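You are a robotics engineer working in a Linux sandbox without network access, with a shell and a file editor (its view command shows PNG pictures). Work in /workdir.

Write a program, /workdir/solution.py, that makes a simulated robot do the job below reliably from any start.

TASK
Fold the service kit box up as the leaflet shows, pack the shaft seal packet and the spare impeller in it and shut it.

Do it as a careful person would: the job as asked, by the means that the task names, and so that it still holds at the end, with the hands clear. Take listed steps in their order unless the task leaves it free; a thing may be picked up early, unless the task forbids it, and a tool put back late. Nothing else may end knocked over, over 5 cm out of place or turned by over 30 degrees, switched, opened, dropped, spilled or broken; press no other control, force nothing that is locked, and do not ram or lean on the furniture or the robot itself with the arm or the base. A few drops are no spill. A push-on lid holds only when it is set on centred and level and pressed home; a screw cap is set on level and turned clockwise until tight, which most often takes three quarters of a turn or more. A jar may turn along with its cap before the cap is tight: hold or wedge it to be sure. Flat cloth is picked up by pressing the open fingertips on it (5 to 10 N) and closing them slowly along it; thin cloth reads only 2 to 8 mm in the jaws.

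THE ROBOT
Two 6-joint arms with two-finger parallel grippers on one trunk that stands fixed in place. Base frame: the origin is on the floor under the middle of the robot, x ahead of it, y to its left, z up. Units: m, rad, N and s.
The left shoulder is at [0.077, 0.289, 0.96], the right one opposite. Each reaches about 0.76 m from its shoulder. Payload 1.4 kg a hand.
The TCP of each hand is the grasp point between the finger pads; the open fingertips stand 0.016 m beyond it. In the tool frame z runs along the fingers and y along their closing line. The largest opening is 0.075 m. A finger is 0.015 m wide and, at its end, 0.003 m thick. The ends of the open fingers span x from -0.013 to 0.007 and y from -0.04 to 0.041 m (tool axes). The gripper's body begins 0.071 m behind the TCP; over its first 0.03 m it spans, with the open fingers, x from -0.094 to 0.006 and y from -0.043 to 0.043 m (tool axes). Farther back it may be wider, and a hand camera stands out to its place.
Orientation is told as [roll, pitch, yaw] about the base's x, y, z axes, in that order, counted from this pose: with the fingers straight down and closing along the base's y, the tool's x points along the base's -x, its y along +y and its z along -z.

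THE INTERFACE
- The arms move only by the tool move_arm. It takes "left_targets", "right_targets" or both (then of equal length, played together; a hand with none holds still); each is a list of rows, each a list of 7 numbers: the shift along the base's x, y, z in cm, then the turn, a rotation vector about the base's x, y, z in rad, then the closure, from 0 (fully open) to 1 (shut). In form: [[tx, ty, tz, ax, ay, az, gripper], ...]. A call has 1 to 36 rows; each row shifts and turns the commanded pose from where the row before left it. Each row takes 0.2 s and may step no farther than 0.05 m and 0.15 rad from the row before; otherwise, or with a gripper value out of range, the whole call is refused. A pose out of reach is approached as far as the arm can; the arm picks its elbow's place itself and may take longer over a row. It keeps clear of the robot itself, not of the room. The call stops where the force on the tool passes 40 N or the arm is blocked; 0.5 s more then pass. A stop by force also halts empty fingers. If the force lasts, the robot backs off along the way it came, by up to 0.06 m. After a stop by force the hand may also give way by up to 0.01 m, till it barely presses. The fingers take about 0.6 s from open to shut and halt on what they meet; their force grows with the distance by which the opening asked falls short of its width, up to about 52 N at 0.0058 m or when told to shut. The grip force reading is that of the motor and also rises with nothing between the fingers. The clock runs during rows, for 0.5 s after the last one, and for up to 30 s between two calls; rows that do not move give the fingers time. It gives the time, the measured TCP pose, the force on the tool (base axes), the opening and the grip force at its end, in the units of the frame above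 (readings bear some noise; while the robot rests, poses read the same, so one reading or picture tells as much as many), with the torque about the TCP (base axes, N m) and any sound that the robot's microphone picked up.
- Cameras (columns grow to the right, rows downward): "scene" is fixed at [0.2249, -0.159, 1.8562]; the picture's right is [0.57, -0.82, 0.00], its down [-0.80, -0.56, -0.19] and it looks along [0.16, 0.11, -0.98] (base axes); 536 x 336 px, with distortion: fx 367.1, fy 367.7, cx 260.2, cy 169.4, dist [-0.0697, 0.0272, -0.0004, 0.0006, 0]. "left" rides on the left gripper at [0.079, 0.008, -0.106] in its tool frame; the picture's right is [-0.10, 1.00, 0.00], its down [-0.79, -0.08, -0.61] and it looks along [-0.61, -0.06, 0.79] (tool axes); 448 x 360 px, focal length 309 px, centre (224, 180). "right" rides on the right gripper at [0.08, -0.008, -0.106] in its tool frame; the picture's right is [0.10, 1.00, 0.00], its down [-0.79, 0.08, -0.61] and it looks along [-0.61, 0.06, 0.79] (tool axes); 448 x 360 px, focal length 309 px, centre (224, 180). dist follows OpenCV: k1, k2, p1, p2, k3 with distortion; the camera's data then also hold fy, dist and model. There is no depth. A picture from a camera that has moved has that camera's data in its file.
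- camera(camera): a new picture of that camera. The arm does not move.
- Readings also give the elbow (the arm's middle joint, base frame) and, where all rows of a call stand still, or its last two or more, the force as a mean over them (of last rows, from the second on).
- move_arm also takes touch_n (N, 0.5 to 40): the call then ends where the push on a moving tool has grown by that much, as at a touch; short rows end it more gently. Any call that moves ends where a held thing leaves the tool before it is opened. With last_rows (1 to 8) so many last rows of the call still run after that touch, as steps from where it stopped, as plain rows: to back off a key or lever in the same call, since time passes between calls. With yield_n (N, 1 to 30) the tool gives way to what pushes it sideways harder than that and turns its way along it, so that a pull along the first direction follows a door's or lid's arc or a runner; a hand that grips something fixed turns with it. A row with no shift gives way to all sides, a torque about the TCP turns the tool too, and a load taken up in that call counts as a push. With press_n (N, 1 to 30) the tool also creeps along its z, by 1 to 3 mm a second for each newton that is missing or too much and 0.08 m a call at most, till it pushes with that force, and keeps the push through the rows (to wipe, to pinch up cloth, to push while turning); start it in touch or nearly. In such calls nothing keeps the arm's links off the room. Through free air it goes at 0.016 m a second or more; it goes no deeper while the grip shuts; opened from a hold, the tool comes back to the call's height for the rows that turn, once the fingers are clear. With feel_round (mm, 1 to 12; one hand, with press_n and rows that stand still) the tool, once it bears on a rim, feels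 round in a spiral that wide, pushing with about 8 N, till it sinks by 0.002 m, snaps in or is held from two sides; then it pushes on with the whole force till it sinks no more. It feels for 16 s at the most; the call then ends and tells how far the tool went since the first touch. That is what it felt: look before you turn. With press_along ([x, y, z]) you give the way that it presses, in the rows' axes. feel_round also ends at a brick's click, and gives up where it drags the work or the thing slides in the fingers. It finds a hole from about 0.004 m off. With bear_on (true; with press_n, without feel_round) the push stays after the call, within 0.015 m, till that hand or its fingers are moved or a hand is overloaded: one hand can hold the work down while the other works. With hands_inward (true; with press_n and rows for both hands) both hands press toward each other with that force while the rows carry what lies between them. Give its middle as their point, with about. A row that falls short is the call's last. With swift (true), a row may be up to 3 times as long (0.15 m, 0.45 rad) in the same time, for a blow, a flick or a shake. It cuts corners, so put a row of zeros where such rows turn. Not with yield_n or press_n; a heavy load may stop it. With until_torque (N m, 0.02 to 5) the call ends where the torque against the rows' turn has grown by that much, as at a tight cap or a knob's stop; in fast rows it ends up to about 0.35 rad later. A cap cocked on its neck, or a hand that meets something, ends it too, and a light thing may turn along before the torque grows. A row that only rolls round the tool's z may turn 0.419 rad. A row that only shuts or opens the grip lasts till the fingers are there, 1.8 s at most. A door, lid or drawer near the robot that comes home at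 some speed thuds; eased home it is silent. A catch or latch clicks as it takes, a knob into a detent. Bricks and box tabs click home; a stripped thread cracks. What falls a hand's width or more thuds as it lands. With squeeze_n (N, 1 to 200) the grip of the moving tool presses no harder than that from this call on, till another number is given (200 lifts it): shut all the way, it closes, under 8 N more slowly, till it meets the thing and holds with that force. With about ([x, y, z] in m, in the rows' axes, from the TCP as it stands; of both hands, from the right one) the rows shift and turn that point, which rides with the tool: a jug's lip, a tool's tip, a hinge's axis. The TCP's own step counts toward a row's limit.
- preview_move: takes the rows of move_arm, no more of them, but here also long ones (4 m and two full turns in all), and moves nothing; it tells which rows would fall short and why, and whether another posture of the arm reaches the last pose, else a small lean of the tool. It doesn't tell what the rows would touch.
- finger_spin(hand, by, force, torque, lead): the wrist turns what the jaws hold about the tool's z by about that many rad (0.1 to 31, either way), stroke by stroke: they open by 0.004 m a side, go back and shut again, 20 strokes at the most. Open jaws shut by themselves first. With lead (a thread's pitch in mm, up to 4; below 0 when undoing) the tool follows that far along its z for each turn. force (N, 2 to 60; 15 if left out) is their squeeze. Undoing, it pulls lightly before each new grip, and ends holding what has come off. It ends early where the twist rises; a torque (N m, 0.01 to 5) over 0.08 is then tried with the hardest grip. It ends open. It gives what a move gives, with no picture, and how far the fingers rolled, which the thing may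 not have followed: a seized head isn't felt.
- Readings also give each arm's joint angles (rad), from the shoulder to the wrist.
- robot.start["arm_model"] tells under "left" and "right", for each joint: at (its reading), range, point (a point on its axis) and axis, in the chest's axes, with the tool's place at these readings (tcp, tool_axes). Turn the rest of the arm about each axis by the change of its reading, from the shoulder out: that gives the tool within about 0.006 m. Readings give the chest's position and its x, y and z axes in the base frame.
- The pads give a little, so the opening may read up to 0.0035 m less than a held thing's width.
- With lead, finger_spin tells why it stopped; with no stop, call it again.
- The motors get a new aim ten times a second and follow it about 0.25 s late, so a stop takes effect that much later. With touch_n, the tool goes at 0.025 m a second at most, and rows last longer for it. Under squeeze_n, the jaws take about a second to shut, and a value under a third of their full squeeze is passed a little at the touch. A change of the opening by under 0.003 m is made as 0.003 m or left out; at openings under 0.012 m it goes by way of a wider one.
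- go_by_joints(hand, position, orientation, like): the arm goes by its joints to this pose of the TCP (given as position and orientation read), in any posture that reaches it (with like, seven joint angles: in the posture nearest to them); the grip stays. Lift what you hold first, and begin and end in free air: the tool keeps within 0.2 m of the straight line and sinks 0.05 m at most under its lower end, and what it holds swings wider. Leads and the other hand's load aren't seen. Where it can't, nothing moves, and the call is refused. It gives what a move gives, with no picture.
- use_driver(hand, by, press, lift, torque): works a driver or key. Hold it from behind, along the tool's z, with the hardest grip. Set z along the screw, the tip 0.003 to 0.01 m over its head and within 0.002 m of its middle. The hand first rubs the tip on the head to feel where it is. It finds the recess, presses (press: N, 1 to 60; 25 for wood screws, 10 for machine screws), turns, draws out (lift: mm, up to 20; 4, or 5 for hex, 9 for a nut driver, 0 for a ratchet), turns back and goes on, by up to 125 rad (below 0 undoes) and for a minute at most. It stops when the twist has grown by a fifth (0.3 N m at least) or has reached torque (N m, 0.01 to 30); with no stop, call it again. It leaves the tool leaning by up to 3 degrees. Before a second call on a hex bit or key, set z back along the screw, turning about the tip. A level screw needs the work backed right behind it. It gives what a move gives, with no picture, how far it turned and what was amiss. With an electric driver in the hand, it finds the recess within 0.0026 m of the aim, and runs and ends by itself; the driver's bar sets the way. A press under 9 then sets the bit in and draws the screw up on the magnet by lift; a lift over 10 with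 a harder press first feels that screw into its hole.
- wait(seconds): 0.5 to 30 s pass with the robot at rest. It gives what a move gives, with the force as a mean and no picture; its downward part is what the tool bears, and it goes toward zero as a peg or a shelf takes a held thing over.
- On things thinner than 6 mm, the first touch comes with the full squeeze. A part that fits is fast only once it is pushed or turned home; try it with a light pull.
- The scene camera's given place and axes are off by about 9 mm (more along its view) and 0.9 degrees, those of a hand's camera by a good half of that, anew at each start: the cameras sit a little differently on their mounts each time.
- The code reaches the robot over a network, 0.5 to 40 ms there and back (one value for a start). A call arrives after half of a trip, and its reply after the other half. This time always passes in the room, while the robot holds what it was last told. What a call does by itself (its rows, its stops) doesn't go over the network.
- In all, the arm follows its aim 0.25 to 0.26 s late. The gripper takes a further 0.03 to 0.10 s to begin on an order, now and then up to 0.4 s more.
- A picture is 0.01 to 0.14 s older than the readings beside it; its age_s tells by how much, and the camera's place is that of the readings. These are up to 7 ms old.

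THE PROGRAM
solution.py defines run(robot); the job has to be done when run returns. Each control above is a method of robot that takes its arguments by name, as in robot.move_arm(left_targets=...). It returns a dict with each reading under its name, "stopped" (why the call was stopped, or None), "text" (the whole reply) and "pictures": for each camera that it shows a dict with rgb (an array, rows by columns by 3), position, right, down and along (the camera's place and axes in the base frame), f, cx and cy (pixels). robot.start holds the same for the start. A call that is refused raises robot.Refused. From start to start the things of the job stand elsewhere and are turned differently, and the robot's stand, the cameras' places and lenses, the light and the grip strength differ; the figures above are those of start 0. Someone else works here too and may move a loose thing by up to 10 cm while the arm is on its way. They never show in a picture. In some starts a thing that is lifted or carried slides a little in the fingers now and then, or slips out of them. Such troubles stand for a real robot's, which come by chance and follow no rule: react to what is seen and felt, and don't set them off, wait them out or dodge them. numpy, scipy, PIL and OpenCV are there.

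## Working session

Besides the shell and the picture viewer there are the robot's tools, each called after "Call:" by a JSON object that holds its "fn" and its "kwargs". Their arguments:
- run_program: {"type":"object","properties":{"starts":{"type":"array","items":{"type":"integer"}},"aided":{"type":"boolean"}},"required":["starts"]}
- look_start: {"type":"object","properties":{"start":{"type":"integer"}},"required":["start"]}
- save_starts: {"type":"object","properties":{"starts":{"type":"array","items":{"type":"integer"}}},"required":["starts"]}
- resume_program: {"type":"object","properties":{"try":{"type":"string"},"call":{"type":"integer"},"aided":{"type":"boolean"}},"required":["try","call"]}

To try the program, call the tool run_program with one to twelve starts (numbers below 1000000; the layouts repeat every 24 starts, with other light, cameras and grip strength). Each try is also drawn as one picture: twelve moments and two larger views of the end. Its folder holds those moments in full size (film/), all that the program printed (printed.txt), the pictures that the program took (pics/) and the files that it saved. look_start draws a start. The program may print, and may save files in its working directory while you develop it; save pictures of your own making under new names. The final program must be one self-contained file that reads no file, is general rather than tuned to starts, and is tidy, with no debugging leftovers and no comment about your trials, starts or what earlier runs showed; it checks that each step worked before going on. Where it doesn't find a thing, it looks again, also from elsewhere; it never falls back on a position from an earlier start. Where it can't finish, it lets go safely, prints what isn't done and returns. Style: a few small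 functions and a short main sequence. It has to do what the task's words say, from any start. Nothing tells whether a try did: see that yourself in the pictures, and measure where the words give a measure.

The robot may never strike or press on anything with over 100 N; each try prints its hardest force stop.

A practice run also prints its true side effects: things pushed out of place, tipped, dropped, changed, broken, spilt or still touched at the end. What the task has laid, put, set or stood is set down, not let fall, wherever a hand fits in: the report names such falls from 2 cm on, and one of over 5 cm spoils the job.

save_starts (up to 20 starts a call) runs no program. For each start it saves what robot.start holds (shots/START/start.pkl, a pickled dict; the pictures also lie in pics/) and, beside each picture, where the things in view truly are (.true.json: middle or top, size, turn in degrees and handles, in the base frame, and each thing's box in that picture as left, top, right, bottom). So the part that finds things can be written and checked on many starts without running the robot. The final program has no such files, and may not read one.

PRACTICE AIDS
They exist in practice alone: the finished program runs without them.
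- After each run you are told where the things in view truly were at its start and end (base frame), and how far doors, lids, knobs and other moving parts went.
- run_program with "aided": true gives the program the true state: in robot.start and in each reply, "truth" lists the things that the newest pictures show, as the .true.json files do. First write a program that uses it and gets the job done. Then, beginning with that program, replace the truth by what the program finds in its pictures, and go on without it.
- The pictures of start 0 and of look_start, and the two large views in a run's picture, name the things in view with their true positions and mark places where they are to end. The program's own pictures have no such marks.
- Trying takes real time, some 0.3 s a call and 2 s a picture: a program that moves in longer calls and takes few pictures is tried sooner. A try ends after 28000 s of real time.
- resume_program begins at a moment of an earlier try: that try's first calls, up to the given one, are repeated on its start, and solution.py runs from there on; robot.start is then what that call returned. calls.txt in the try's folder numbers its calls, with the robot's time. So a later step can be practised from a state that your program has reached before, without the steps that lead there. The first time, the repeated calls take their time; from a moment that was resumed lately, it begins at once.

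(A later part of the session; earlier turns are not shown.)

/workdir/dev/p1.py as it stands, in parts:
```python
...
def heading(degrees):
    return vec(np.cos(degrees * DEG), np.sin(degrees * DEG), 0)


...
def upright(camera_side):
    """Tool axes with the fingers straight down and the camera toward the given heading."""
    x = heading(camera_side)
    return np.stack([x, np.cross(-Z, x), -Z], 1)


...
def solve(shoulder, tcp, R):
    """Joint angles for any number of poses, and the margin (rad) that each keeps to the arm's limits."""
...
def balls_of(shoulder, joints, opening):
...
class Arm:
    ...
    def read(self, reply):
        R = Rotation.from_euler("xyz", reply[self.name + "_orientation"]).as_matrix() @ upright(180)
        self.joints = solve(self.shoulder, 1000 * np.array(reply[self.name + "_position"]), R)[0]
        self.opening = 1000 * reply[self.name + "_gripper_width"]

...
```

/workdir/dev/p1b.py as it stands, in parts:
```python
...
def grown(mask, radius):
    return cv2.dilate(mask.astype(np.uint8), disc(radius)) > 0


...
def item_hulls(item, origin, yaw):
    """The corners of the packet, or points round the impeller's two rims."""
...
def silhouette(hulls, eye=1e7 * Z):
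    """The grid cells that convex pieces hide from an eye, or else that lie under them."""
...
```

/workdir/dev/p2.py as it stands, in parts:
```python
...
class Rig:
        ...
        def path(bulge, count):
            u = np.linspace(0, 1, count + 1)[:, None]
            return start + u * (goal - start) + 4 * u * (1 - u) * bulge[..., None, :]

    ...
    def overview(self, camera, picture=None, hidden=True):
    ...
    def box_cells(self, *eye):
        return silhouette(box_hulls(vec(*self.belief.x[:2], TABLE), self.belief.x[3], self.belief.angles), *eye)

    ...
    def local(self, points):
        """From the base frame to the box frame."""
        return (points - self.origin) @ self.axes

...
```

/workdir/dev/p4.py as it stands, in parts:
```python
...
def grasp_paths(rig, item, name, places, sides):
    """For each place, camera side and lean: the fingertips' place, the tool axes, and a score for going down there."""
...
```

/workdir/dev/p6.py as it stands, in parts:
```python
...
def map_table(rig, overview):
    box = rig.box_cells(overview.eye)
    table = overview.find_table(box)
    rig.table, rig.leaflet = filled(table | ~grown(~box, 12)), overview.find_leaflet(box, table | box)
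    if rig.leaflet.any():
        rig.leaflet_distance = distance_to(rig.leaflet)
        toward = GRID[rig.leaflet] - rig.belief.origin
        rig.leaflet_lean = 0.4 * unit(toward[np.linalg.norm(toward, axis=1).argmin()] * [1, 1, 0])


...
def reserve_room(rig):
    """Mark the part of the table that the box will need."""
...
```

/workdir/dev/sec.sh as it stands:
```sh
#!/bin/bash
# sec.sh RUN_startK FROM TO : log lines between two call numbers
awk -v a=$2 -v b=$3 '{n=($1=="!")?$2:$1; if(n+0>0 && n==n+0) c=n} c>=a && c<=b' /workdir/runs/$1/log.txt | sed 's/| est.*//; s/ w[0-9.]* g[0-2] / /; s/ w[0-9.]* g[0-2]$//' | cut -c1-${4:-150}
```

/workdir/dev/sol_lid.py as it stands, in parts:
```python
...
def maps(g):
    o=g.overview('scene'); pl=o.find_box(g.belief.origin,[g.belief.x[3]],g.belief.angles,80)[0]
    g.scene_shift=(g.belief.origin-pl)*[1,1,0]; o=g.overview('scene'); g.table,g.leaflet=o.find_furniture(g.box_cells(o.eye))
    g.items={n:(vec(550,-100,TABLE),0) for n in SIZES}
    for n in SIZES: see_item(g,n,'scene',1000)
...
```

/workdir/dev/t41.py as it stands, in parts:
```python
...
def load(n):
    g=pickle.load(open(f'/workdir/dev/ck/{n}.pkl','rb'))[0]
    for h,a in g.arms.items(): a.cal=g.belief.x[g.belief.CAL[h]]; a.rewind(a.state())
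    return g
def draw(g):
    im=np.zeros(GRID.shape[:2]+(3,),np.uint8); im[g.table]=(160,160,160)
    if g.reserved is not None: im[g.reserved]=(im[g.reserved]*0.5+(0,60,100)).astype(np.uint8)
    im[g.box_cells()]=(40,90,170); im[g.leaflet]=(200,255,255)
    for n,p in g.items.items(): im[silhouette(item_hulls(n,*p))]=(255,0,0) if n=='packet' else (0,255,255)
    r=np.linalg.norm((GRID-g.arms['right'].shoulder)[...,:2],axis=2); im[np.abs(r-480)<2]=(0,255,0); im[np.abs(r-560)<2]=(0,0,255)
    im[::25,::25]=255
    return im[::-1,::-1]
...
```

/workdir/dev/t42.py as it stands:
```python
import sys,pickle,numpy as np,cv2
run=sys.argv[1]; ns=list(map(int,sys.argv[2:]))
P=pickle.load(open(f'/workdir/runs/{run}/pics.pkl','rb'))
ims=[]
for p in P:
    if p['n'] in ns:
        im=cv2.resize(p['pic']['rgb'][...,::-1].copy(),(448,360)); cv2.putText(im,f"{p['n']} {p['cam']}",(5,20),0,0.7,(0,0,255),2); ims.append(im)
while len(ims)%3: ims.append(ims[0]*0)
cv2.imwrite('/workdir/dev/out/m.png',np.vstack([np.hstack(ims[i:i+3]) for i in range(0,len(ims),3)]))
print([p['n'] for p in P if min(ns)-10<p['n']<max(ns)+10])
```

View /workdir/dev/out/m.png

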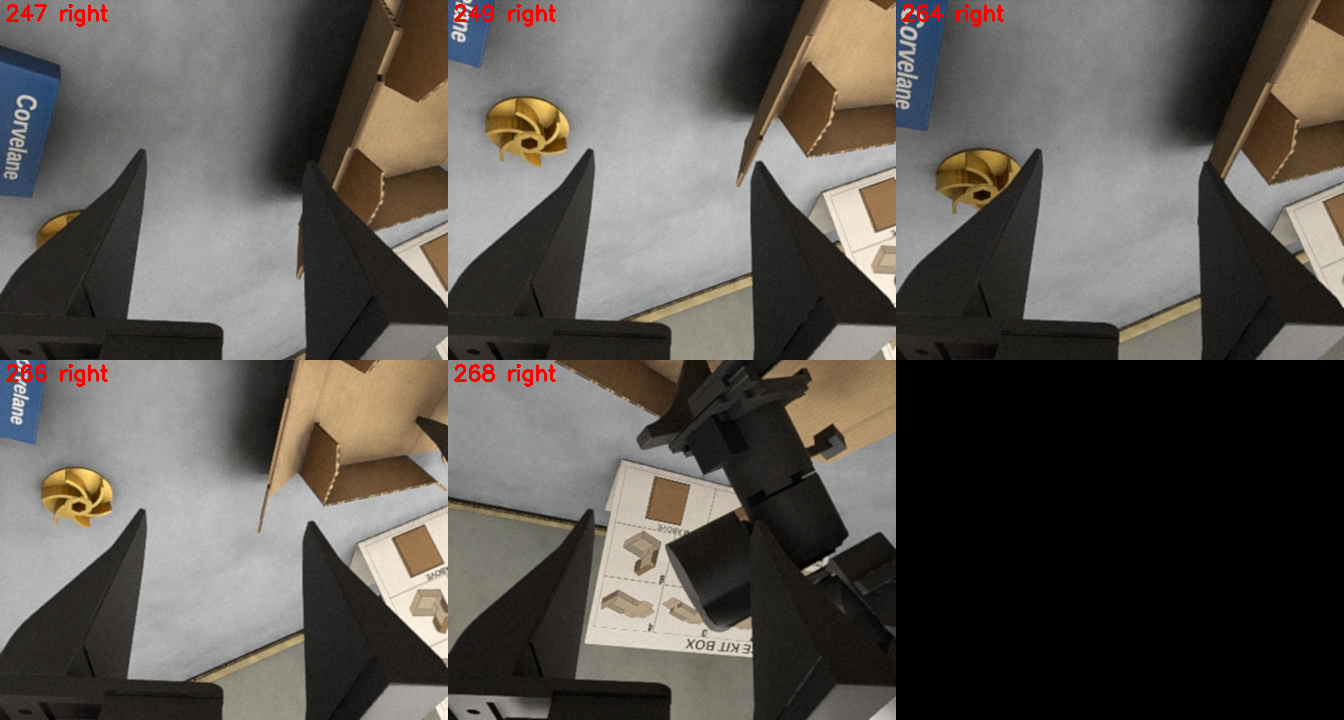

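```bash
cd /workdir; cat > dev/t43.py <<'EOF'
import sys,pickle,numpy as np
sys.path.insert(0,'/workdir/dev')
from p3 import *
np.set_printoptions(precision=3,suppress=True,linewidth=200)
run=sys.argv[1]; ns=list(map(int,sys.argv[2:]))
P=pickle.load(open(f'/workdir/runs/{run}/pics.pkl','rb'))
for p in P:
    if p['n'] in ns:
        r=p['r']; print(p['n'])
        B=[]
        for h in HANDS:
            print('  ',h,np.array(r[h+'_position']),np.array(r[h+'_contact_force']),np.array(r[h+'_joint angles']))
            R = Rotation.from_euler("xyz", r[h + "_orientation"]).as_matrix() @ upright(180)
            sh=vec(60,300 if h=='left' else -300,960); j=solve(sh,1000*np.array(r[h+'_position']),R)[0]; print('    ',j)
            B.append(balls_of(sh,j,75))
        d=cdist(*B)-RADII-RADII[:,None]; print('   gap',d.min(),np.unravel_index(d.argmin(),d.shape))
EOF
python dev/t43.py 119_start16 244 247 249 255; python dev/t43.py 119_start10 100 101 102 103 104 105 106 107 108 109 110 111 112 113 114 115 116; dev/sec.sh 119_start10 85 120 | grep -v swept | cut -c1-200
```

```text
244
   left [0.372 0.124 0.833] [0.8 0.8 2.1] [ 0.372  0.255  0.     2.22   0.209  1.131 -0.532]
     [-0.371  0.254  2.22   0.211  0.44   0.533]
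   right [ 0.313 -0.317  0.949] [3.4 0.2 0.9] [-0.084 -0.23   0.     2.15   0.867  1.504 -0.15 ]
     [-0.083 -0.231  2.15   0.868 -0.066 -0.148]
   gap 334.4607747624801 (np.int64(4), np.int64(2))
247
   left [0.37 0.13 0.75] [ 0.   1.4 19.8] [ 0.367  0.508  0.     2.306 -0.113  1.145 -0.536]
     [-0.366  0.507  2.306 -0.113  0.426  0.537]
   right [ 0.518 -0.118  0.832] [-10.6  -3.   -0.9] [ 0.267  1.098  0.     0.77   1.166  1.173 -0.243]
     [ 0.267  1.1    0.764  1.169 -0.398 -0.244]
   gap 189.25596458952853 (np.int64(4), np.int64(0))
249
   left [0.37 0.13 0.75] [-1.1  2.1 21.1] [ 0.367  0.508  0.     2.306 -0.113  1.145 -0.536]
     [-0.366  0.508  2.306 -0.113  0.426  0.537]
   right [ 0.568 -0.105  0.885] [-21.   -3.6  -6.2] [ 0.265  1.176  0.     0.407  1.237  1.173 -0.248]
     [ 0.266  1.181  0.399  1.244 -0.398 -0.249]
   gap 209.86359774042512 (np.int64(4), np.int64(0))
255
   left [0.225 0.422 0.938] [-0.6  0.3  0.4] [-0.677 -0.208  0.     2.162  1.075  1.377 -0.576]
     [ 0.678 -0.208  2.163  1.075  0.194  0.577]
   right [ 0.54  -0.114  0.824] [ 9.8  2.8 -0.5] [ 0.264  1.215  0.     0.565  1.211  1.175 -0.246]
     [ 0.264  1.214  0.568  1.209 -0.397 -0.246]
   gap 411.37965986291874 (np.int64(11), np.int64(11))
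100
   left [0.243 0.42  0.946] [ 0.4  0.1 -0.1] [-0.581 -0.251  0.     2.162  1.025  1.431 -0.56 ]
     [ 0.581 -0.251  2.162  1.024  0.139  0.558]
   right [ 0.401 -0.002  0.866] [-0.1 -0.6  1.2] [ 0.86   0.342  0.     2.37  -0.489  1.696 -1.478]
     [ 0.86   0.342  2.37  -0.489  0.126 -1.478]
   gap 277.9514372524612 (np.int64(11), np.int64(11))
103
   left [0.242 0.42  0.946] [ 0.1  0.6 -0.4] [-0.581 -0.251  0.     2.162  1.025  1.431 -0.559]
     [ 0.58  -0.252  2.162  1.025  0.139  0.558]
   right [ 0.305 -0.325  0.948] [-0.9  0.3 -1.8] [-0.106 -0.22   0.     2.14   0.908  1.529 -0.134]
     [-0.106 -0.223  2.142  0.905 -0.042 -0.134]
   gap 380.0469091131589 (np.int64(11), np.int64(11))
104
   left [0.242 0.42  0.946] [ 0.1  0.6 -0.4] [-0.581 -0.251  0.     2.162  1.025  1.431 -0.559]
     [ 0.58  -0.252  2.162  1.025  0.139  0.558]
   right [ 0.305 -0.325  0.948] [-0.9  0.3 -1.8] [-0.106 -0.22   0.     2.14   0.908  1.529 -0.134]
     [-0.106 -0.223  2.142  0.905 -0.042 -0.134]
   gap 380.0469091131589 (np.int64(11), np.int64(11))
106
   left [0.334 0.407 0.828] [-5.5 -0.9  0. ] [-0.412  0.421  0.     1.951  0.784  1.492 -0.019]
     [0.412 0.42  1.951 0.784 0.079 0.02 ]
   right [ 0.305 -0.325  0.949] [ 0.2  0.5 -0.8] [-0.106 -0.22   0.     2.138  0.908  1.529 -0.134]
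     [-0.108 -0.221  2.139  0.907 -0.043 -0.134]
   gap 494.2944216171488 (np.int64(11), np.int64(11))
108
   left [0.335 0.406 0.828] [-2.7 -1.   0.1] [-0.41   0.421  0.     1.95   0.784  1.492 -0.017]
     [0.411 0.421 1.949 0.785 0.079 0.019]
   right [0.33  0.079 0.834] [-1.5 -3.2  0.2] [ 1.042  0.843  0.     1.218  0.965  1.616 -0.932]
     [ 1.043  0.842  1.218  0.965  0.046 -0.931]
   gap 168.49784016899542 (np.int64(10), np.int64(8))
115
   left [0.247 0.424 0.948] [ 0.  -0.3  0.3] [-0.581 -0.227  0.     2.136  1.026  1.435 -0.571]
     [ 0.581 -0.228  2.137  1.026  0.135  0.571]
   right [ 0.305 -0.327  0.949] [ 0.2  0.  -0.1] [-0.117 -0.218  0.     2.136  0.909  1.52  -0.147]
     [-0.117 -0.219  2.138  0.909 -0.051 -0.148]
   gap 383.1012712140689 (np.int64(11), np.int64(11))
116
   left [0.247 0.424 0.948] [ 0.  -0.3  0.3] [-0.581 -0.227  0.     2.136  1.026  1.435 -0.571]
     [ 0.581 -0.228  2.137  1.026  0.135  0.571]
   right [ 0.305 -0.327  0.949] [ 0.2  0.  -0.1] [-0.117 -0.218  0.     2.136  0.909  1.52  -0.147]
     [-0.117 -0.219  2.138  0.909 -0.051 -0.148]
   gap 383.1012712140689 (np.int64(11), np.int64(11))
85 drawn r:-77,-240,-0 P-2,-0,-0
see impeller scene [415.8 -31.7] 0 1.0
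again [337.2 233.7 740. ] 22.218452100531806 0.98
see impeller scene [415.7 -31.7] 0 0.99
see packet scene [ 592.3 -172.2] 20 0.98
carry impeller right -0.24 [ -21.9 -274.8    3.9] [ 6.2  1.7 -7.7] [ 186.2 -413.4    3.9] [-7.7  0.  -6.4]
draw impeller right -4.72 [-35.2  35.5   0. ]
see impeller right [402.7 -20.2] 0 0.83
93 drawn r:-70,-227,15 P-1,0,-4
see impeller scene [400.9 -24.9] 0 0.95
again [337.3 233.8 740. ] 22.218452100531806 0.98
see impeller scene [401.  -24.9] 0 0.97
see packet scene [ 592.3 -172.2] 20 0.98
carry impeller right -0.25 [ -33.  -263.     3.9] [ 6.2  1.7 -7.7] [ 186.2 -413.4    3.9] [-7.7  0.  -6.4]
draw impeller right -6.14 [-36.4  34.3   0. ]
see impeller right [388.5  -9.9] 0 0.84
101 drawn r:-95,-218,1 P-0,-0,-1
see impeller scene [388.9 -18.5] 0 0.94
again [337.2 233.7 740. ] 22.218452100531806 0.98
drag 2.7646917631878614 [  60.  160.    3.  -60. -160.    3.] 183.86617092310183
look left 0.9
look right 0.88
   ! 110 ['stopped in row 13 (right hand): the force on the tool passed its limit at 40 N (the readings are from after the stop); the commanded pose i
110 SETBACK a move was cut short: stopped in row 13 (right hand): the force on the tool passed its limit at 40 N (the readings are from after the stop
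again [379.7 198.5 740. ] 40.16378019530922 0.99
bring sides [379.7 198.5  40.2] [447.  106.8  74. ]
see packet scene [ 592.2 -171.8] 20 0.98
see impeller scene [396.6 -28.5] 0 0.94
see packet scene [ 592.2 -171.9] 20 0.98
carry impeller right -0.31 [-127.6 -184.3    3.9] [ 6.4 -0.  -7.7] [  39.6 -396.5    3.9] [-6.6  3.8 -6.4]
draw impeller right -7.23 [-24.   43.8   0. ]
see impeller right [382.5 -17.2] 0 0.79
```

```bash
cd /workdir; cat > dev/t44.py <<'EOF'
import sys,glob,re
K={'sm':'s-','sp':'s+','front':'fr','flap':'fl','wm':'w-','wp':'w+','roll':'fr'}
TAGS='surv room sm sp em ep front roll bp bm flap wm wp back pk pi shut'.split()
rows={}
for d in sorted(glob.glob(f'/workdir/runs/{sys.argv[1]}_*')):
    st={}; k=0; seq=[]; 
    for l in open(d+'/log.txt'):
        body=l.split('| est')[0]
        for a,v in re.findall(r' ([a-z]+[+-]?)=(-?\d+)',body): st[a]=int(v)
        m=re.search(r'== (\w+)',l)
        if m: k=TAGS.index(m.group(1))+1; continue
        if k>=len(TAGS) or TAGS[k] not in K: continue
        p=K[TAGS[k]]
        if 'at edge' in l: seq=[st.get(p,0)]; rows.setdefault(TAGS[k],[]).append((d.split('start')[1],seq))
        m=re.search(r'lifted (-?\d+) (-?\d+)',l)
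        if m: seq.append((int(m.group(1)),int(m.group(2)),st.get(p,0))+((st.get('tp',0),) if p=='fr' else ()))
        if 'released' in l: seq.append(('rel',st.get(p,0)))
for t,r in rows.items():
    if len(sys.argv)>2 and t not in sys.argv[2:]: continue
    print(t)
    last=None
    for s,seq in r:
        print(('\n  '+s+': ' if s!=last else ' ')+str(seq).replace(' ','').replace("'",''),end=''); last=s
    print()
EOF
python dev/t44.py 119 sp front flap wm | cut -c1-420
```

```text
sp

  0: [0,(52,5,32),(53,2,35),(53,2,35),(rel,15)]
  1: [0,(52,7,28),(52,6,30),(52,5,30),(rel,12)]
  10: [0,(51,7,30),(51,5,32),(51,4,34),(rel,14)]
  12: [0,(52,7,30),(52,3,35),(28,-20,12)] [12,(44,-5,55),(36,-16,72)] [34,(14,-4,74)] [39,(9,-6,74)] [40,(13,-3,73)] [40,(9,-1,75),(rel,41)]
  13: [0,(51,12,25),(52,5,32),(52,5,32),(rel,13)]
  16: [0,(53,7,29),(53,6,30),(53,4,32),(rel,13)]
  17: [0,(51,8,28),(52,3,35),(52,3,35),(rel,15)]
  18: [0,(7,-6,0)] [0,(7,-4,0)] [0,(5,-6,0)] [0,(7,-5,0)] [0,(7,-8,0)] [0,(49,13,23),(50,3,34),(50,3,34),(rel,14)]
  19: [0,(52,8,28),(52,5,31),(52,3,34),(rel,14)]
  2: [0,(47,14,19),(49,8,26),(27,-21,13)] [13,(43,-2,47),(40,-10,58)] [27,(17,-11,72)] [36,(12,-7,74)] [40,(13,-6,72)] [40,(10,-9,73),(rel,40)]
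  4: [0,(50,11,23),(51,6,28),(51,4,31),(rel,11)]
  5: [0,(52,6,31),(52,3,34),(52,3,34),(rel,15)]
front

  0: [0,(89,-10,13,54)] [0,(70,-9,34,40)] [10,(70,-9,42,34)] [9,(67,-11,42,34)] [14,(70,-9,57,25)] [14,(65,-15,52,28)]
  1: [0,(89,-8,12,54)] [0,(71,-10,34,41)] [11,(72,-11,39,35)] [8,(68,-10,42,34)] [13,(74,-13,67,25)] [15,(66,-16,54,27)]
  10: [0,(70,-25,0,4)] [0,(85,-15,14,60)] [0,(73,-15,37,41)] [10,(70,-13,46,36)] [14,(70,-14,46,32)] [14,(67,-13,48,32)] [14,(72,-16,44,33)] [9,(70,-11,46,34)] [14,(70,-13,46,32)] [10,(70,-15,48,33)] [16,(70,-15,46,31)] [13,(66,-14,48,32)] [14,(70,-13,44,33)] [5,(67,-13,43,35)] [13,(69,-14,44,34)] [9,(66,-11,46,34)] [16,(67,-13,47,32)] [11,(63,-13,47,32)] [12,(70,-13,43,33)] [7,(67,-11,45,34)] [14,(68,-13,44,33)] [7,
  12: [0,(90,-10,13,52)] [0,(76,-13,25,47)] [7,(71,-12,38,35)] [8,(69,-13,44,32)] [14,(69,-14,45,30)] [12,(67,-14,46,30)] [16,(75,-11,59,26)] [13,(72,-12,58,26)] [19,(72,-14,55,26)] [12,(70,-15,56,26)] [19,(71,-16,58,25)] [21,(69,-14,71,24)]
  13: [0,(66,-20,0,6)] [0,(82,-13,9,67)] [0,(71,-10,32,50)] [7,(66,-8,39,41)] [14,(67,-10,44,37)] [13,(65,-11,46,36)] [14,(68,-10,44,37)] [5,(66,-11,43,38)] [13,(66,-11,44,36)] [10,(65,-9,49,34)] [16,(65,-12,50,33)] [12,(64,-14,50,34)]
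  16: [0,(91,-13,14,53)] [1,(77,-17,43,38)] [13,(75,-18,49,30)] [15,(72,-21,56,28)] [18,(73,-17,56,26)] [20,(72,-18,66,24)]
  17: [0,(95,-7,17,37)] [3,(83,-11,29,37)] [10,(72,-15,50,23)] [10,(69,-16,50,24)] [17,(68,-10,54,20)] [13,(66,-18,52,21)]
  18: [0,(89,-10,12,52)] [0,(73,-11,34,40)] [11,(70,-12,42,33)] [10,(66,-10,46,31)] [15,(68,-14,47,29)] [14,(66,-15,51,28)] [17,(71,-9,56,25)] [11,(67,-9,59,25)] [19,(68,-12,58,25)] [15,(68,-13,62,23)] [22,(65,-12,62,23)] [20,(66,-14,62,23)]
  19: [0,(95,-11,18,42)] [3,(80,-13,36,36)] [10,(77,-14,47,27)] [12,(75,-15,47,27)] [16,(77,-14,56,23)] [18,(73,-15,54,23)]
  2: [0,(99,2,17,25),(99,2,17,25),(98,1,17,28),(rel,3)]
  4: [0,(69,-22,0,3)] [0,(84,-11,9,64)] [0,(70,-9,35,45)] [7,(66,-9,42,39)] [14,(68,-12,42,35)] [12,(65,-11,45,35)]
  5: [0,(88,-9,12,53)] [0,(74,-9,34,41)] [10,(69,-13,40,32)] [6,(65,-13,42,32)] [13,(68,-14,46,29)] [15,(65,-11,50,28)]
flap

  0: [0,(44,0,36),(44,-1,37),(44,-1,37),(rel,17)]
  1: [0,(12,-27,4)] [4,(37,-4,40),(37,-4,40),(37,-4,40),(rel,19)]
  12: [0,(43,-2,41),(43,-2,41),(43,-2,41),(rel,20)]
  13: [0,(15,-30,9)] [9,(29,-13,64)] [31,(21,-15,85)] [42,(17,-19,84)] [44,(21,-19,99)] [50,(14,-23,92),(rel,50)]
  16: [0,(40,-1,34),(40,-3,35),(40,-3,35),(rel,16)]
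  17: [0,(43,-2,40),(43,-2,40),(43,-3,40),(rel,19)]
  18: [0,(44,-2,39),(44,-2,39),(44,-3,39),(rel,18)]
  19: [0,(43,0,36),(42,0,36),(42,0,36),(rel,16)]
  2: [0,(43,1,35),(43,1,35),(43,1,35),(rel,16)]
  4: [0,(12,-28,0)] [0,(8,-30,0)] [0,(10,-32,0)] [0,(7,-32,0)] [0,(11,-34,0)] [0,(7,-32,0)] [0,(12,-29,4)] [4,(39,-6,44),(39,-6,44),(39,-6,44),(rel,22)]
  5: [0,(43,-2,39),(43,-2,39),(43,-2,39),(rel,18)]
wm

  0: [0,(2,-55,0)] [0,(0,-45,2)] [2,(43,10,24),(43,8,27)] [11,(27,-19,79)] [52,(28,1,80)] [56,(33,4,77)] [44,(23,-8,78)] [52,(33,2,75)] [52,(30,2,77),(rel,45),(rel,55),(rel,60)]
  1: [0,(-1,-49,0)] [0,(0,-46,5)] [5,(42,7,33),(42,4,37),(42,2,39),(rel,18)]
  12: [0,(44,7,28),(45,3,34),(45,3,34),(rel,15)]
  13: [0,(1,-57,0)] [0,(43,6,30),(44,5,31),(44,5,31),(rel,13)]
  16: [0,(44,6,33),(44,5,33),(44,5,34),(rel,15)]
  17: [0,(44,5,32),(44,4,34),(44,3,34),(rel,14)]
  18: [0,(0,-57,2)] [3,(43,10,26)] [12,(28,-22,83)] [49,(27,0,83)] [45,(21,-5,77)] [50,(27,2,81)] [51,(rel,46)]
  19: [0] [0] [0] [1] [0,(3,-44,4)] [4,(42,7,34),(42,6,34),(42,5,36),(rel,16)]
  2: [0,(42,10,25),(42,10,25),(42,10,25),(rel,8)]
  4: [0,(0,-61,0)] [0,(1,-50,3)] [3,(43,6,33),(43,2,38),(43,1,38),(rel,17)]
  5: [0,(43,10,24),(43,8,27),(43,6,29),(rel,11)]
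```

```bash
cd /workdir; for d in runs/119_*; do echo "$(basename $d): $(awk '/== flap/{f=1} /== wm/{f=0} f' $d/log.txt | grep -E '^(left|right) \[|meet|^bring|== flap' | sed 's/ s-=.*//' | cut -c1-120 | sed 's/right hand out of reach, approached as far as the arm can//' | tr '\n' '|' | cut -c1-900)"; done
```

```text
119_start0: 347 == flap box[412  52 742] 24 t0|bring wing- [408.5  60.3  25.3] [484.5  -0.1  39.1]|right [ 1.   0.9 26.1] (-20, 0, -6, -28) hold [ 60.  220.    4.2] [-1.5  1.5 -9.8] [-6.9  6.9  2.1]|right [ 1.   0.9 22.8] (-20, 0, -6, -28) hold [ 60.  205.    4.2] [-1.8  1.  -9.8] [-8.5  4.9  2.1]|right [ 1.2  0.9 25.5] (-8, 0, -6, -28) hold [ 60.  220.    4.2] [-1.8  1.  -9.8] [-8.5  4.9  2.1]|right [ 1.4  1.  23.9] (4, 0, -12, -28) hold [ 60.  220.    4.2] [-1.5  1.5 -9.8] [-6.9  6.9  2.1]|right [ 1.4  1.1 25.8] (-20, 0, -12, -28) hold [ 40.  220.    4.2] [-1.8  1.  -9.8] [-8.5  4.9  2.1]|
119_start1: 364 == flap box[412  48 742] 23 t0 fl=74 be-=88 be+=83|bring wing- [411.3  60.1  25.5] [484.5  -0.1  39.1]|right [ 1.   0.9 25.7] (-20, 0, -6, -28) hold [ 60.  220.    4.2] [-1.5  1.5 -9.8] [-6.9  6.9  2.1]|
119_start10: 
119_start12: 382 == flap box[412  54 742] 25 t0 be-=88|bring wing- [404.8  56.7  25.3] [484.5  -0.1  39.1]|right [ 1.   0.9 27.3] (-20, 0, -6, -28) hold [ 60.  220.    4.2] [-1.5  1.5 -9.8] [-6.9  6.9  2.1]|
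119_start13: 400 == flap box[402  50 742] 31 t0|bring wing- [404.2  48.7  30.5] [484.5  -0.1  39.1]|right [ 1.   0.9 27. ] (-20, 0, -6, -28) hold [ 60.  220.    4.2] [-1.5  1.5 -9.8] [-6.9  6.9  2.1]|
119_start16: 388 == flap box[408  58 742] 27 t0 bk=-0|bring wing- [409.7  52.1  24.4] [484.5  -0.1  39.1]|right [ 1.   0.9 27. ] (-20, 0, -6, -28) hold [ 60.  220.    4.2] [-1.5  1.5 -9.8] [-6.9  6.9  2.1]|
119_start17: 377 == flap box[416  65 742] 25 t0|bring wing- [409.7  64.   24.8] [484.5  -0.1  39.1]|right [ 1.   0.9 26.9] (-20, 0, -6, -28) hold [ 60.  220.    4.2] [-1.5  1.5 -9.8] [-6.9  6.9  2.1]|
119_start18: 421 == flap box[412  50 742] 24 t0 s+=89 be+=87 fe+=90 fr=90 tp=83|bring wing- [411.6  56.   25.7] [512.8  -6.4  35.6]|right [ 1.   0.8 23.1] (-20, 0, 0, -28) hold [ 60.  220.    4.2] [-1.8  1.  -9.8] [-8.5  4.9  2.1]|right [ 1.   0.8 25.7] (-8, 0, -12, -28) hold [ 60.  220.    4.2] [-1.5  1.5 -9.8] [-6.9  6.9  2.1]|   ! 466 [': row 20 (row 20: the arm would meet the other arm; |right [ 1.1  1.  26.4] (4, 0, -18, -28) hold [ 60.  220.    4.2] [-1.5  1.5 -9.8] [-6.9  6.9  2.1]|
119_start19: 392 == flap box[456  26 742] 22 t0|bring wing- [452.2  29.   22.8] [545.8 -30.3  31. ]|right [ 1.   1.  18.4] (-20, 0, -6, -28) hold [ 60. 205.   3.] [  0.   0. -10.] [-8.7  5.   0. ]|   ! 411 [': row 9 (row 9: the arm would meet the other arm; sh|right [ 1.1  1.  18. ] (-8, 0, -6, -28) hold [ 60. 220.   3.] [  0.   0. -10.] [-8.7  5.   0. ]|   ! 425 [': row 10 (row 10: the arm would meet the other arm; |right [ 1.2  0.9 18.1] (-8, 0, -6, -28) hold [ 60. 220.   3.] [  0.   0. -10.] [-8.7  5.   0. ]|   ! 440 [': row 9 (row 9: the arm would meet the other arm; sh|right [ 1.4  1.  18.1] (-8, 0, -6, -18) hold [ 60. 220.   3.] [  0.   0. -10.] [-8.7  5.   0. ]|   ! 454 [': row 9 (row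 9: the arm would meet the other arm; sh|right [ 1.4  1.2 18.1] (-20, 0, -12, -28) hold [ 60. 220.   3.] [  0.   0. -10.] [-8.7  5.   0. ]|
119_start2: 603 == flap box[488 -17 742] 22 t0 fl=78 be+=82 be-=88|bring wing- [481.8  -5.7  23.7] [559.6 -49.9  29. ]|right [ 1.   0.9 19.9] (-8, 0, -6, -28) hold [ 60. 220.   3.] [  0.   0. -10.] [-8.7  5.   0. ]|   ! 624 [': row 1 (row 1: the arm would meet the other arm; sh|
119_start4: 365 == flap box[401  35 742] 22 t0 be+=83 s+=89 be-=87 fl=73|bring wing- [397.7  38.   21.7] [487.4   2.7  37.7]|right [ 1.   0.9 23.7] (-20, 0, -6, -28) hold [ 60.  220.    4.2] [-1.5  1.5 -9.8] [-6.9  6.9  2.1]|
119_start5: 360 == flap box[408  45 742] 24 t0 be-=88|bring wing- [402.7  51.3  24.1] [484.8   1.   39.1]|right [ 1.   0.9 26.2] (-20, 0, -6, -28) hold [ 60.  220.    4.2] [-1.5  1.5 -9.8] [-6.9  6.9  2.1]|
```

```bash
cd /workdir; cat dev/t41.py; ls dev/ck | grep _surv.pkl | tr '\n' ' '; python dev/t41.py 119_start10_surv 119_start18_surv 119_start2_surv 119_start19_surv 119_start0_surv 119_start13_surv
```

```text
import sys; sys.path.insert(0,'/workdir/dev')
from p6 import *
import pickle
np.set_printoptions(precision=2,suppress=True,linewidth=200)
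def load(n):
    g=pickle.load(open(f'/workdir/dev/ck/{n}.pkl','rb'))[0]
    for h,a in g.arms.items(): a.cal=g.belief.x[g.belief.CAL[h]]; a.rewind(a.state())
    return g
def draw(g):
    im=np.zeros(GRID.shape[:2]+(3,),np.uint8); im[g.table]=(160,160,160)
    if g.reserved is not None: im[g.reserved]=(im[g.reserved]*0.5+(0,60,100)).astype(np.uint8)
    im[g.box_cells()]=(40,90,170); im[g.leaflet]=(200,255,255)
    for n,p in g.items.items(): im[silhouette(item_hulls(n,*p))]=(255,0,0) if n=='packet' else (0,255,255)
    r=np.linalg.norm((GRID-g.arms['right'].shoulder)[...,:2],axis=2); im[np.abs(r-480)<2]=(0,255,0); im[np.abs(r-560)<2]=(0,0,255)
    im[::25,::25]=255
    return im[::-1,::-1]
if __name__=='__main__':
    ims=[]
    for n in sys.argv[1:]:
        im=np.ascontiguousarray(draw(load(n))); cv2.putText(im,n,(3,12),0,0.4,(255,255,255)); ims.append(im)
    while len(ims)%4: ims.append(0*ims[0])
    cv2.imwrite('/workdir/dev/out/maps.png',np.vstack([np.hstack(ims[i:i+4]) for i in range(0,len(ims),4)]))
110_start10_surv.pkl 110_start18_surv.pkl 110_start9_surv.pkl 111_start1_surv.pkl 111_start21_surv.pkl 112_start11_surv.pkl 112_start13_surv.pkl 112_start18_surv.pkl 112_start2_surv.pkl 113_start11_surv.pkl 113_start18_surv.pkl 113_start20_surv.pkl 113_start21_surv.pkl 113_start23_surv.pkl 113_start4_surv.pkl 113_start77_surv.pkl 113_start8_surv.pkl 114_start0_surv.pkl 114_start14_surv.pkl 114_start15_surv.pkl 114_start18_surv.pkl 114_start20_surv.pkl 114_start22_surv.pkl 114_start3_surv.pkl 114_start4_surv.pkl 114_start6_surv.pkl 114_start7_surv.pkl 114_start8_surv.pkl 114_start9_surv.pkl 115_start0_surv.pkl 115_start14_surv.pkl 115_start15_surv.pkl 115_start22_surv.pkl 115_start4_surv.pkl 115_start7_surv.pkl 119_start0_surv.pkl 119_start10_surv.pkl 119_start12_surv.pkl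 119_start13_surv.pkl 119_start16_surv.pkl 119_start17_surv.pkl 119_start18_surv.pkl 119_start19_surv.pkl 119_start1_surv.pkl 119_start2_surv.pkl 119_start4_surv.pkl 119_start5_surv.pkl 
```

View /workdir/dev/out/maps.png

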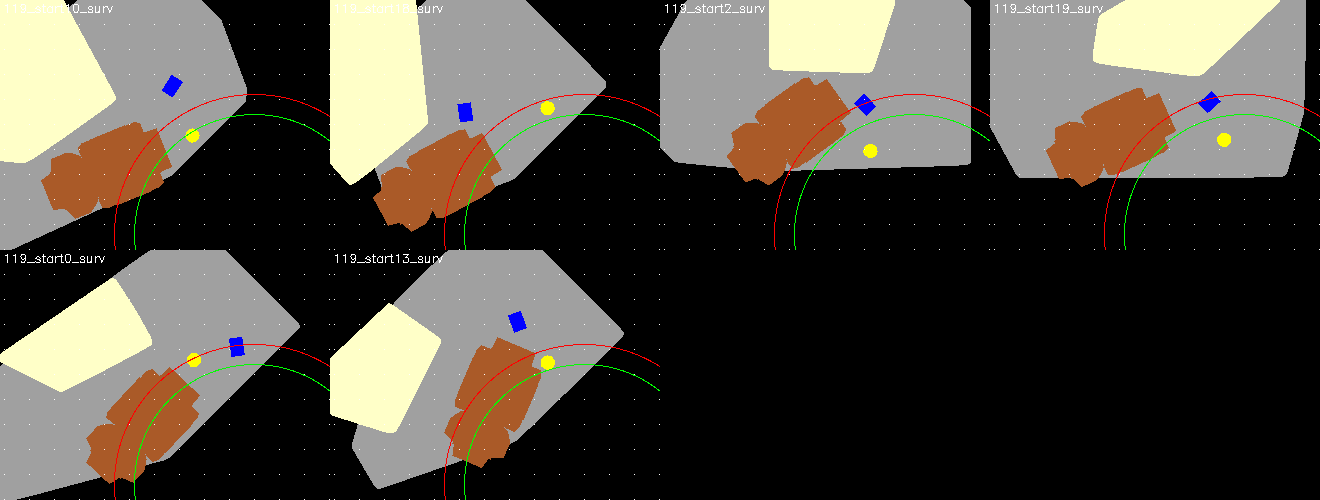

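```bash
cd /workdir; awk '/== back/{f=1} f' runs/119_start18/log.txt | grep -v swept | sed 's/| est.*//' | cut -c1-170 | head -90; grep -E 'see |items|carry|draw' runs/119_start18/log.txt | head -24 | cut -c1-150
```

```text
582 == back box[435 -21 741] 1 t0 s+=89 be+=87 bk=41 fe+=90 fr=90 w+=96 ld=0 tp=83 s-=90 be-=88 in=96 fl=75 fe-=90 w-=98 
carry packet right 1.1 [ 146.4 -246.1    1.6] [ 2.6 -0.1 -9.7] [32.9  3.   4.6] [-9.7  0.  -2.6]
see packet right [ 592.9 -240.9] 176 0.88
carry packet right -0.15 [ 150.3 -232.     2.1] [ 3.4 -0.4 -9.4] [33.5  3.   5.1] [-9.4  0.  -3.4]
see impeller scene [763.3 -78.8] 0 0.75
carry packet right 1.03 [ 150.3 -232.     2.1] [ 3.4 -0.4 -9.4] [  99.5 -169.1    2.1] [-9.4  0.  -3.4]
see packet right [ 594.5 -241. ] 0 0.91
carry packet right 1.03 [ 151.9 -231.9    2.1] [ 3.4 -0.1 -9.4] [  99.5 -169.1    2.1] [-9.4  0.  -3.4]
588 down r:148,-232,-1 P1,0,-2 w74.9 g0
589 gripped r:151,-232,0 P0,0,-1 w49.1 g16
590 carried r:98,-169,23 P-1,-0,2 w49.1 g16
592 set r:101,-169,19 P3,1,-10 w49.1 g16
593 carried r:100,-170,119 P-0,0,1 w49.1 g16
595 set r:100,-170,17 P3,1,-9 w49.1 g16
596 carried r:99,-169,119 P-0,-0,1 w49.1 g17
598 set r:101,-169,16 P2,1,-9 w49.1 g16
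602 set r:151,-233,6 P1,0,-5 w49.1 g16
603 SETBACK the packet could not be set down l:-176,442,189 P-0,-0,0 w74.5 g0
again [432.7 -19.6 740. ] -0.09732926069985082 0.94
peer right 0.81 [210  12]
inside packet [-30.5   6.9  -0.9] 0.0
carry packet right 1.06 [ 152.3 -234.1    2.1] [ 3.4 -0.1 -9.4] [33.5  3.   5.1] [-9.4  0.  -3.4]
see packet right [ 594.  -239.8] 4 0.88
carry packet right 1.06 [ 151.9 -232.7    2.1] [ 3.4  0.1 -9.4] [33.5  3.   5.1] [-9.4  0.  -3.4]
611 down r:148,-234,-1 P0,0,-2 w74.9 g0
612 gripped r:151,-233,-0 P0,0,-0 w49.9 g16
look right 0.79 [-0.4 -1.6  0.1]
614 carried r:33,6,78 P1,-0,-1 w49.9 g16
616 set r:28,1,5 P1,0,-4 w49.5 g16
peer right 0.87 [210  12]
inside packet [29.6 -0.1 -1. ] 0.87
621 == pk box[435 -21 741] 1 t0 s+=89 be+=87 bk=41 fe+=90 fr=90 w+=96 tp=83 s-=90 be-=88 in=96 fl=75 fe-=90 w-=98 
carry impeller right -8.28 [332.2 -74.6   4.2] [ 6.8  1.8 -7.1] [-34.    3.    7.2] [-7.1  0.  -7.1]
carry impeller right -8.06 [332.2 -74.6   4.2] [ 6.8  1.8 -7.1] [  85.3 -144.5    4.2] [-6.1 -3.5 -7.1]
draw impeller right 0.14 [-202.6  -55.1    0. ]
see impeller right [ 857.  -141.3] 0 0.33
see impeller scene [ 585.3 -171.2] 0 0.98
again [432.7 -19.7 740. ] 0.23679903073524144 0.86
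carry impeller right 1.05 [ 146.5 -161.1    2.1] [ 3.3  0.9 -9.4] [-38.5   3.    5.1] [-9.4  0.  -3.4]
see impeller right [ 585.2 -155.9] 0 0.8
carry impeller right 1.05 [ 146.9 -145.8    2.1] [ 3.3  0.9 -9.4] [-38.5   3.    5.1] [-9.4  0.  -3.4]
see impeller right [ 585.4 -155.9] 0 0.83
carry impeller right 1.05 [ 147.2 -145.8    2.1] [ 3.3  0.9 -9.4] [-38.5   3.    5.1] [-9.4  0.  -3.4]
631 down r:143,-148,-0 P1,0,-3 w74.5 g0
632 gripped r:147,-148,1 P1,0,-1 w53.4 g16
   ! 633 ['stopped in row 13 (right hand): the held thing left the tool; the commanded pose is now the measured one']
633 SETBACK a move was cut short: stopped in row 13 (right hand): the held thing left the tool; the commanded pose is now the measured one l:-172,443,188 P0,0,-1 w74.5 g0
again [432.7 -19.7 740. ] 0.23679903073524144 0.86
peer right 0.99 [210   0]
inside impeller [ 77.6 -13.4  -1. ] 0.0
carry impeller right 1.05 [ 146.8 -146.1    2.1] [ 3.3  0.9 -9.4] [-38.5   3.    5.1] [-9.4  0.  -3.4]
see impeller right [563.2 -93.1] 0 0.78
carry impeller right 1.04 [126.9 -83.2   2.1] [ 3.4 -0.  -9.4] [-38.5   3.    5.1] [-9.4  0.  -3.4]
see impeller right [563.7 -90.7] 0 0.41
see impeller scene [ 561.7 -105.8] 0 0.98
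carry impeller right 1.04 [125.  -95.8   2.1] [ 3.4 -0.  -9.4] [-38.5   3.    5.1] [-9.4  0.  -3.4]
see impeller right [560.4 -89.3] 0 0.46
see impeller scene [ 561.9 -105.7] 0 0.98
carry impeller right 1.04 [125.1 -95.8   2.1] [ 3.4 -0.  -9.4] [-38.5   3.    5.1] [-9.4  0.  -3.4]
see impeller right [560.5 -89.3] 0 0.47
see impeller scene [ 561.7 -105.6] 0 0.99
carry impeller right 1.04 [125.  -95.7   2.1] [ 3.4 -0.  -9.4] [-38.5   3.    5.1] [-9.4  0.  -3.4]
see impeller right [561.1 -89. ] 0 0.45
see impeller scene [ 561.7 -105.7] 0 0.99
659 SETBACK the impeller could not be closed in on l:-175,442,188 P0,0,-2 w74.5 g0
again [432.4 -19.6 740. ] 0.014308993142156279 0.86
peer left 0.86 [150  12]
inside impeller [-54.2  59.2  -1. ] 0.0
carry impeller right 1.04 [124.4 -96.4   2.1] [ 3.4 -0.  -9.4] [-38.5   3.    5.1] [-9.4  0.  -3.4]
see impeller right [560.6 -89.2] 0 0.47
see impeller scene [ 561.9 -105.8] 0 0.98
carry impeller right 1.04 [124.6 -96.5   2.1] [ 3.4 -0.  -9.4] [-38.5   3.    5.1] [-9.4  0.  -3.4]
see impeller right [560.8 -89.4] 0 0.48
see impeller scene [ 561.9 -105.9] 0 0.98
carry impeller right 1.04 [124.6 -96.5   2.1] [ 3.4 -0.  -9.4] [-38.5   3.    5.1] [-9.4  0.  -3.4]
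see impeller right [560.4 -89.5] 0 0.48
see impeller scene [ 561.8 -105.8] 0 0.98
carry impeller right 1.04 [124.5 -96.4   2.1] [ 3.4 -0.  -9.4] [-38.5   3.    5.1] [-9.4  0.  -3.4]
see impeller right [562.4 -91.1] 0 0.48
see impeller scene [ 561.9 -105.8] 0 0.98
carry impeller right 1.04 [124.6 -96.4   2.1] [ 3.4 -0.  -9.4] [-38.5   3.    5.1] [-9.4  0.  -3.4]
see impeller right [560.5 -89.4] 0 0.47
see impeller scene [ 561.9 -105.9] 0 0.98
683 SETBACK the impeller could not be closed in on l:-171,441,191 P0,1,-2 w74.5 g0
again [432.9 -19.7 740. ] 0.49984680090392386 0.86
peer left 0.88 [210   0]
inside impeller [ 86.1 -28.2  -1. ] 0.0
carry impeller right 1.04 [123.6 -95.4   2.1] [ 3.4 -0.  -9.4] [-38.5   3.    5.1] [-9.4  0.  -3.4]
see impeller right [563.6 -91.3] 0 0.47
see impeller scene [ 561.9 -105.9] 0 0.98
see packet scene [548.1 176.9] 8 0.99
see impeller scene [ 565.2 -152.3] 0 0.94
items [array([3.1, 2.9]), array([-1.8, -8.3])] shift [-22.5  -2.2  -0. ]
see packet scene [548.1 176.9] 8 0.99
see impeller scene [ 565.3 -152.3] 0 0.95
carry packet right -4.91 [ 195.  -170.1    4.2] [ 6.6 -2.5 -7.1] [  42.2 -562.6    4.2] [-6.1  3.5 -7.1]
draw packet left 0.39 [-146. -151.    0.]
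see packet left [540.7 182.3] 8 0.92
37 drawn l:41,-312,20 P-1,0,-4 w74.5 g0
see packet scene [488.2 -24. ] 8 0.97
see packet scene [488.2 -23.8] 4 0.96
see impeller scene [ 565.2 -152.2] 0 0.95
carry packet right 0.84 [  42.8 -316.8    2.1] [ 3.1 -1.4 -9.4] [  38.3 -560.4    2.1] [-8.1  4.7 -3.4]
see packet right [487.7 -18.1] 8 0.89
carry packet right 0.84 [  45.2 -311.4    2.1] [ 3.2 -1.2 -9.4] [  38.3 -560.4    2.1] [-8.1  4.7 -3.4]
see packet scene [ 590.7 -254.8] 0 0.96
see impeller scene [ 565.3 -152.3] 0 0.96
see packet scene [ 590.7 -254.8] 0 0.96
carry impeller right 0.85 [  49.7 -466.2    2.1] [ 3.3 -0.9 -9.4] [  59.1 -479.2    2.1] [-9.4  0.  -3.4]
see impeller right [ 563.6 -139.1] 0 0.81
carry impeller right 0.85 [  54.5 -453.7    2.1] [ 3.3 -0.9 -9.4] [  59.1 -479.2    2.1] [-9.4  0.  -3.4]
see impeller scene [ 579.1 -171.9] 0 0.98
see packet scene [ 590.8 -254.8] 0 0.97
see impeller scene [ 579.2 -171.8] 0 0.98
```

```bash
cd /workdir; python dev/t42.py 119_start18 584 585 586 639 641 642
```

```text
[580, 584, 585, 587, 605, 607, 610, 614, 619, 623, 625, 626, 628, 630, 638, 640, 643, 645, 647, 649, 651]
```

View /workdir/dev/out/m.png

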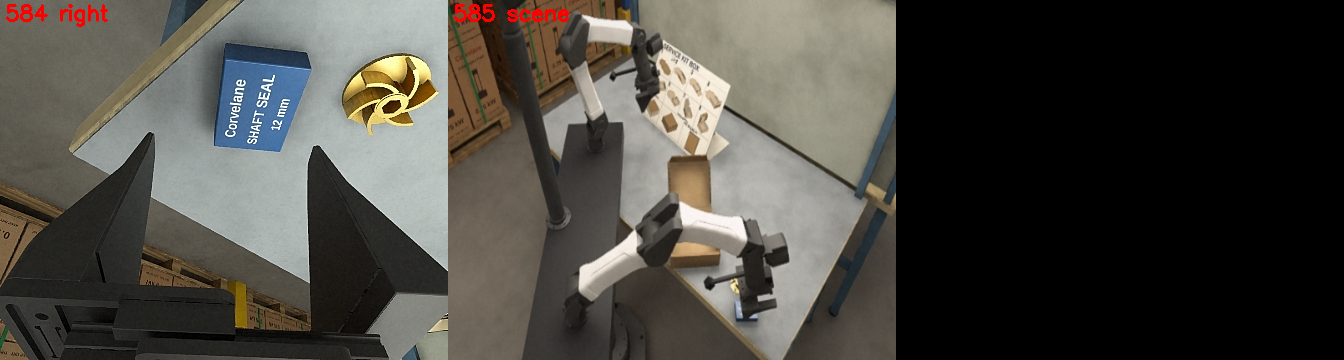

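```bash
cd /workdir; cat > dev/t45.py <<'EOF'
import sys; sys.path.insert(0,'/workdir/dev')
from t41 import *
import glob
for s in sys.argv[1:]:
    P=pickle.load(open(f'/workdir/runs/{s}/pics.pkl','rb')); g=load(s+'_surv'); out=[]
    sc=[p for p in P if p['cam']=='scene'][1:3]
    for p in sc[:1]+[p for p in P if p['cam']=='right' and p['n']>sc[0]['n']-2][:1]:
        for h,a in g.arms.items(): a.read(p['r'])
        ov=g.overview(p['cam'],p['pic']); c=np.array(p['T']['spare impeller']['centre'])*1000
        place=g.items['impeller'][0] if p['cam']=='scene' else c
        sh=silhouette(item_hulls('impeller',place,0),ov.eye)&ov.seen
        bare=g.table&ov.seen&~grown(g.box_cells(ov.eye)|g.leaflet,4); y0=np.median(ov.yellowness[bare])
        card=~grown(~g.box_cells(),3)&ov.seen
        f=lambda m:np.percentile(ov.yellowness[m]-y0,(10,25,50,90)) if m.any() else None
        out.append(f"{p['cam']} imp {f(sh)} card {f(card)}")
    print(s,*out)
EOF
python dev/t45.py $(ls runs | grep ^119_)
```

```text
119_start0 scene imp [0.05 0.08 0.1  0.14] card [0.04 0.05 0.05 0.07] right imp [-0.    0.01  0.21  0.49] card [0.05 0.05 0.05 0.06]
119_start1 scene imp [0.01 0.02 0.04 0.09] card [0.05 0.05 0.05 0.06] right imp [-0.    0.    0.02  0.25] card None
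119_start10 scene imp [0.07 0.13 0.17 0.33] card [0.05 0.06 0.06 0.06] right imp None card None
119_start12 scene imp [0.07 0.12 0.19 0.24] card [0.05 0.05 0.05 0.06] right imp [-0.    0.    0.16  0.54] card None
119_start13 scene imp [0.07 0.11 0.18 0.22] card [0.04 0.05 0.05 0.06] right imp [-0.    0.02  0.22  0.5 ] card [0.04 0.05 0.05 0.06]
119_start16 scene imp [0.08 0.11 0.16 0.21] card [0.05 0.05 0.05 0.06] right imp None card [0.05 0.05 0.05 0.06]
119_start17 scene imp [0.08 0.12 0.19 0.24] card [0.05 0.05 0.06 0.07] right imp [-0.    0.    0.2   0.53] card [0.05 0.05 0.06 0.07]
119_start18 scene imp [0.02 0.03 0.06 0.16] card [0.04 0.05 0.05 0.06] right imp [-0.    0.    0.18  0.38] card None
119_start19 scene imp None card [0.   0.05 0.05 0.06] right imp [0.   0.05 0.17 0.31] card [0.05 0.05 0.05 0.06]
119_start2 scene imp [0.06 0.09 0.16 0.22] card [0.04 0.05 0.05 0.05] right imp None card [0.03 0.03 0.03 0.04]
119_start4 scene imp [0.02 0.03 0.05 0.1 ] card [0.04 0.04 0.04 0.05] right imp [-0.    0.01  0.2   0.41] card None
119_start5 scene imp [0.05 0.08 0.11 0.15] card [0.04 0.04 0.04 0.05] right imp [-0.    0.01  0.21  0.47] card [0.04 0.04 0.04 0.05]
```

```bash
cd /workdir; cat > dev/t46.py <<'EOF'
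import sys; sys.path.insert(0,'/workdir/dev')
from t41 import *
g=load('119_start10_surv'); g.items={'impeller':g.items['impeller']}
for b in (0,20):
  for d in range(520,680,20):
    p=g.arms['right'].shoulder*[1,1,0]+d*heading(b)+TABLE*Z
    t,a,s=grasp_paths(g,'impeller','right',(g.local(p)*[1,1,0])[None],np.arange(0,360,15)-g.belief.x[3])
    i=np.unravel_index(s.argmax(),s.shape); print(b,d,round(s.max(),2),i[1]*15,LEANS[i[2]],'sides ok',[int(k*15) for k in range(24) if s[0,k].max()>0.25])
import glob
names={}
for f in sorted(glob.glob('/workdir/dev/ck/*_surv.pkl')):
    n=f.split('/')[-1][:-4]; k=int(n.split('start')[1].split('_')[0])%24; names[k]=n
ims=[]
for k in sorted(names):
    g=load(names[k])
    for a in ('leaflet_lean',): 
        if not hasattr(g,a): print('old',names[k])
    reserve_room(g)
    im=np.ascontiguousarray(draw(g)[30:200,110:290]); cv2.putText(im,str(k),(3,12),0,0.4,(255,0,255)); ims.append(im)
cv2.imwrite('/workdir/dev/out/maps.png',np.vstack([np.hstack(ims[i:i+8]) for i in range(0,len(ims),8)]))
print(names)
EOF
python dev/t46.py
```

```text
0 520 0.97 180 15 sides ok [60, 75, 105, 120, 135, 150, 165, 180, 195, 210, 225, 240, 255, 285, 300]
0 540 0.93 180 20 sides ok [120, 135, 150, 165, 180, 195, 210, 225, 240]
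0 560 0.9 180 25 sides ok [120, 135, 150, 165, 180, 195, 210, 225, 240]
0 580 0.87 180 30 sides ok [135, 150, 165, 180, 195, 210, 225]
0 600 0.87 180 30 sides ok [150, 165, 180, 195, 210]
0 620 0.83 180 35 sides ok [165, 180, 195]
0 640 0.24 180 40 sides ok []
0 660 -0.46 180 45 sides ok []
20 520 0.96 195 15 sides ok [90, 120, 135, 150, 165, 180, 195, 210, 225, 240, 255, 270, 300, 315]
20 540 0.92 195 20 sides ok [90, 135, 150, 165, 180, 195, 210, 225, 240, 255, 270, 315]
20 560 0.89 195 25 sides ok [150, 165, 180, 195, 210, 225, 240, 255]
20 580 0.86 195 30 sides ok [150, 165, 180, 195, 210, 225, 240]
20 600 0.85 195 30 sides ok [165, 180, 195, 210, 225, 240]
20 620 0.83 195 35 sides ok [180, 195, 210]
20 640 0.24 195 40 sides ok []
20 660 -0.47 195 45 sides ok []
{10: '119_start10_surv', 18: '119_start18_surv', 9: '114_start9_surv', 1: '119_start1_surv', 21: '113_start21_surv', 11: '113_start11_surv', 13: '119_start13_surv', 2: '119_start2_surv', 20: '114_start20_surv', 23: '113_start23_surv', 4: '119_start4_surv', 5: '119_start5_surv', 8: '114_start8_surv', 0: '119_start0_surv', 14: '115_start14_surv', 15: '115_start15_surv', 22: '115_start22_surv', 3: '114_start3_surv', 6: '114_start6_surv', 7: '115_start7_surv', 12: '119_start12_surv', 16: '119_start16_surv', 17: '119_start17_surv', 19: '119_start19_surv'}
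```

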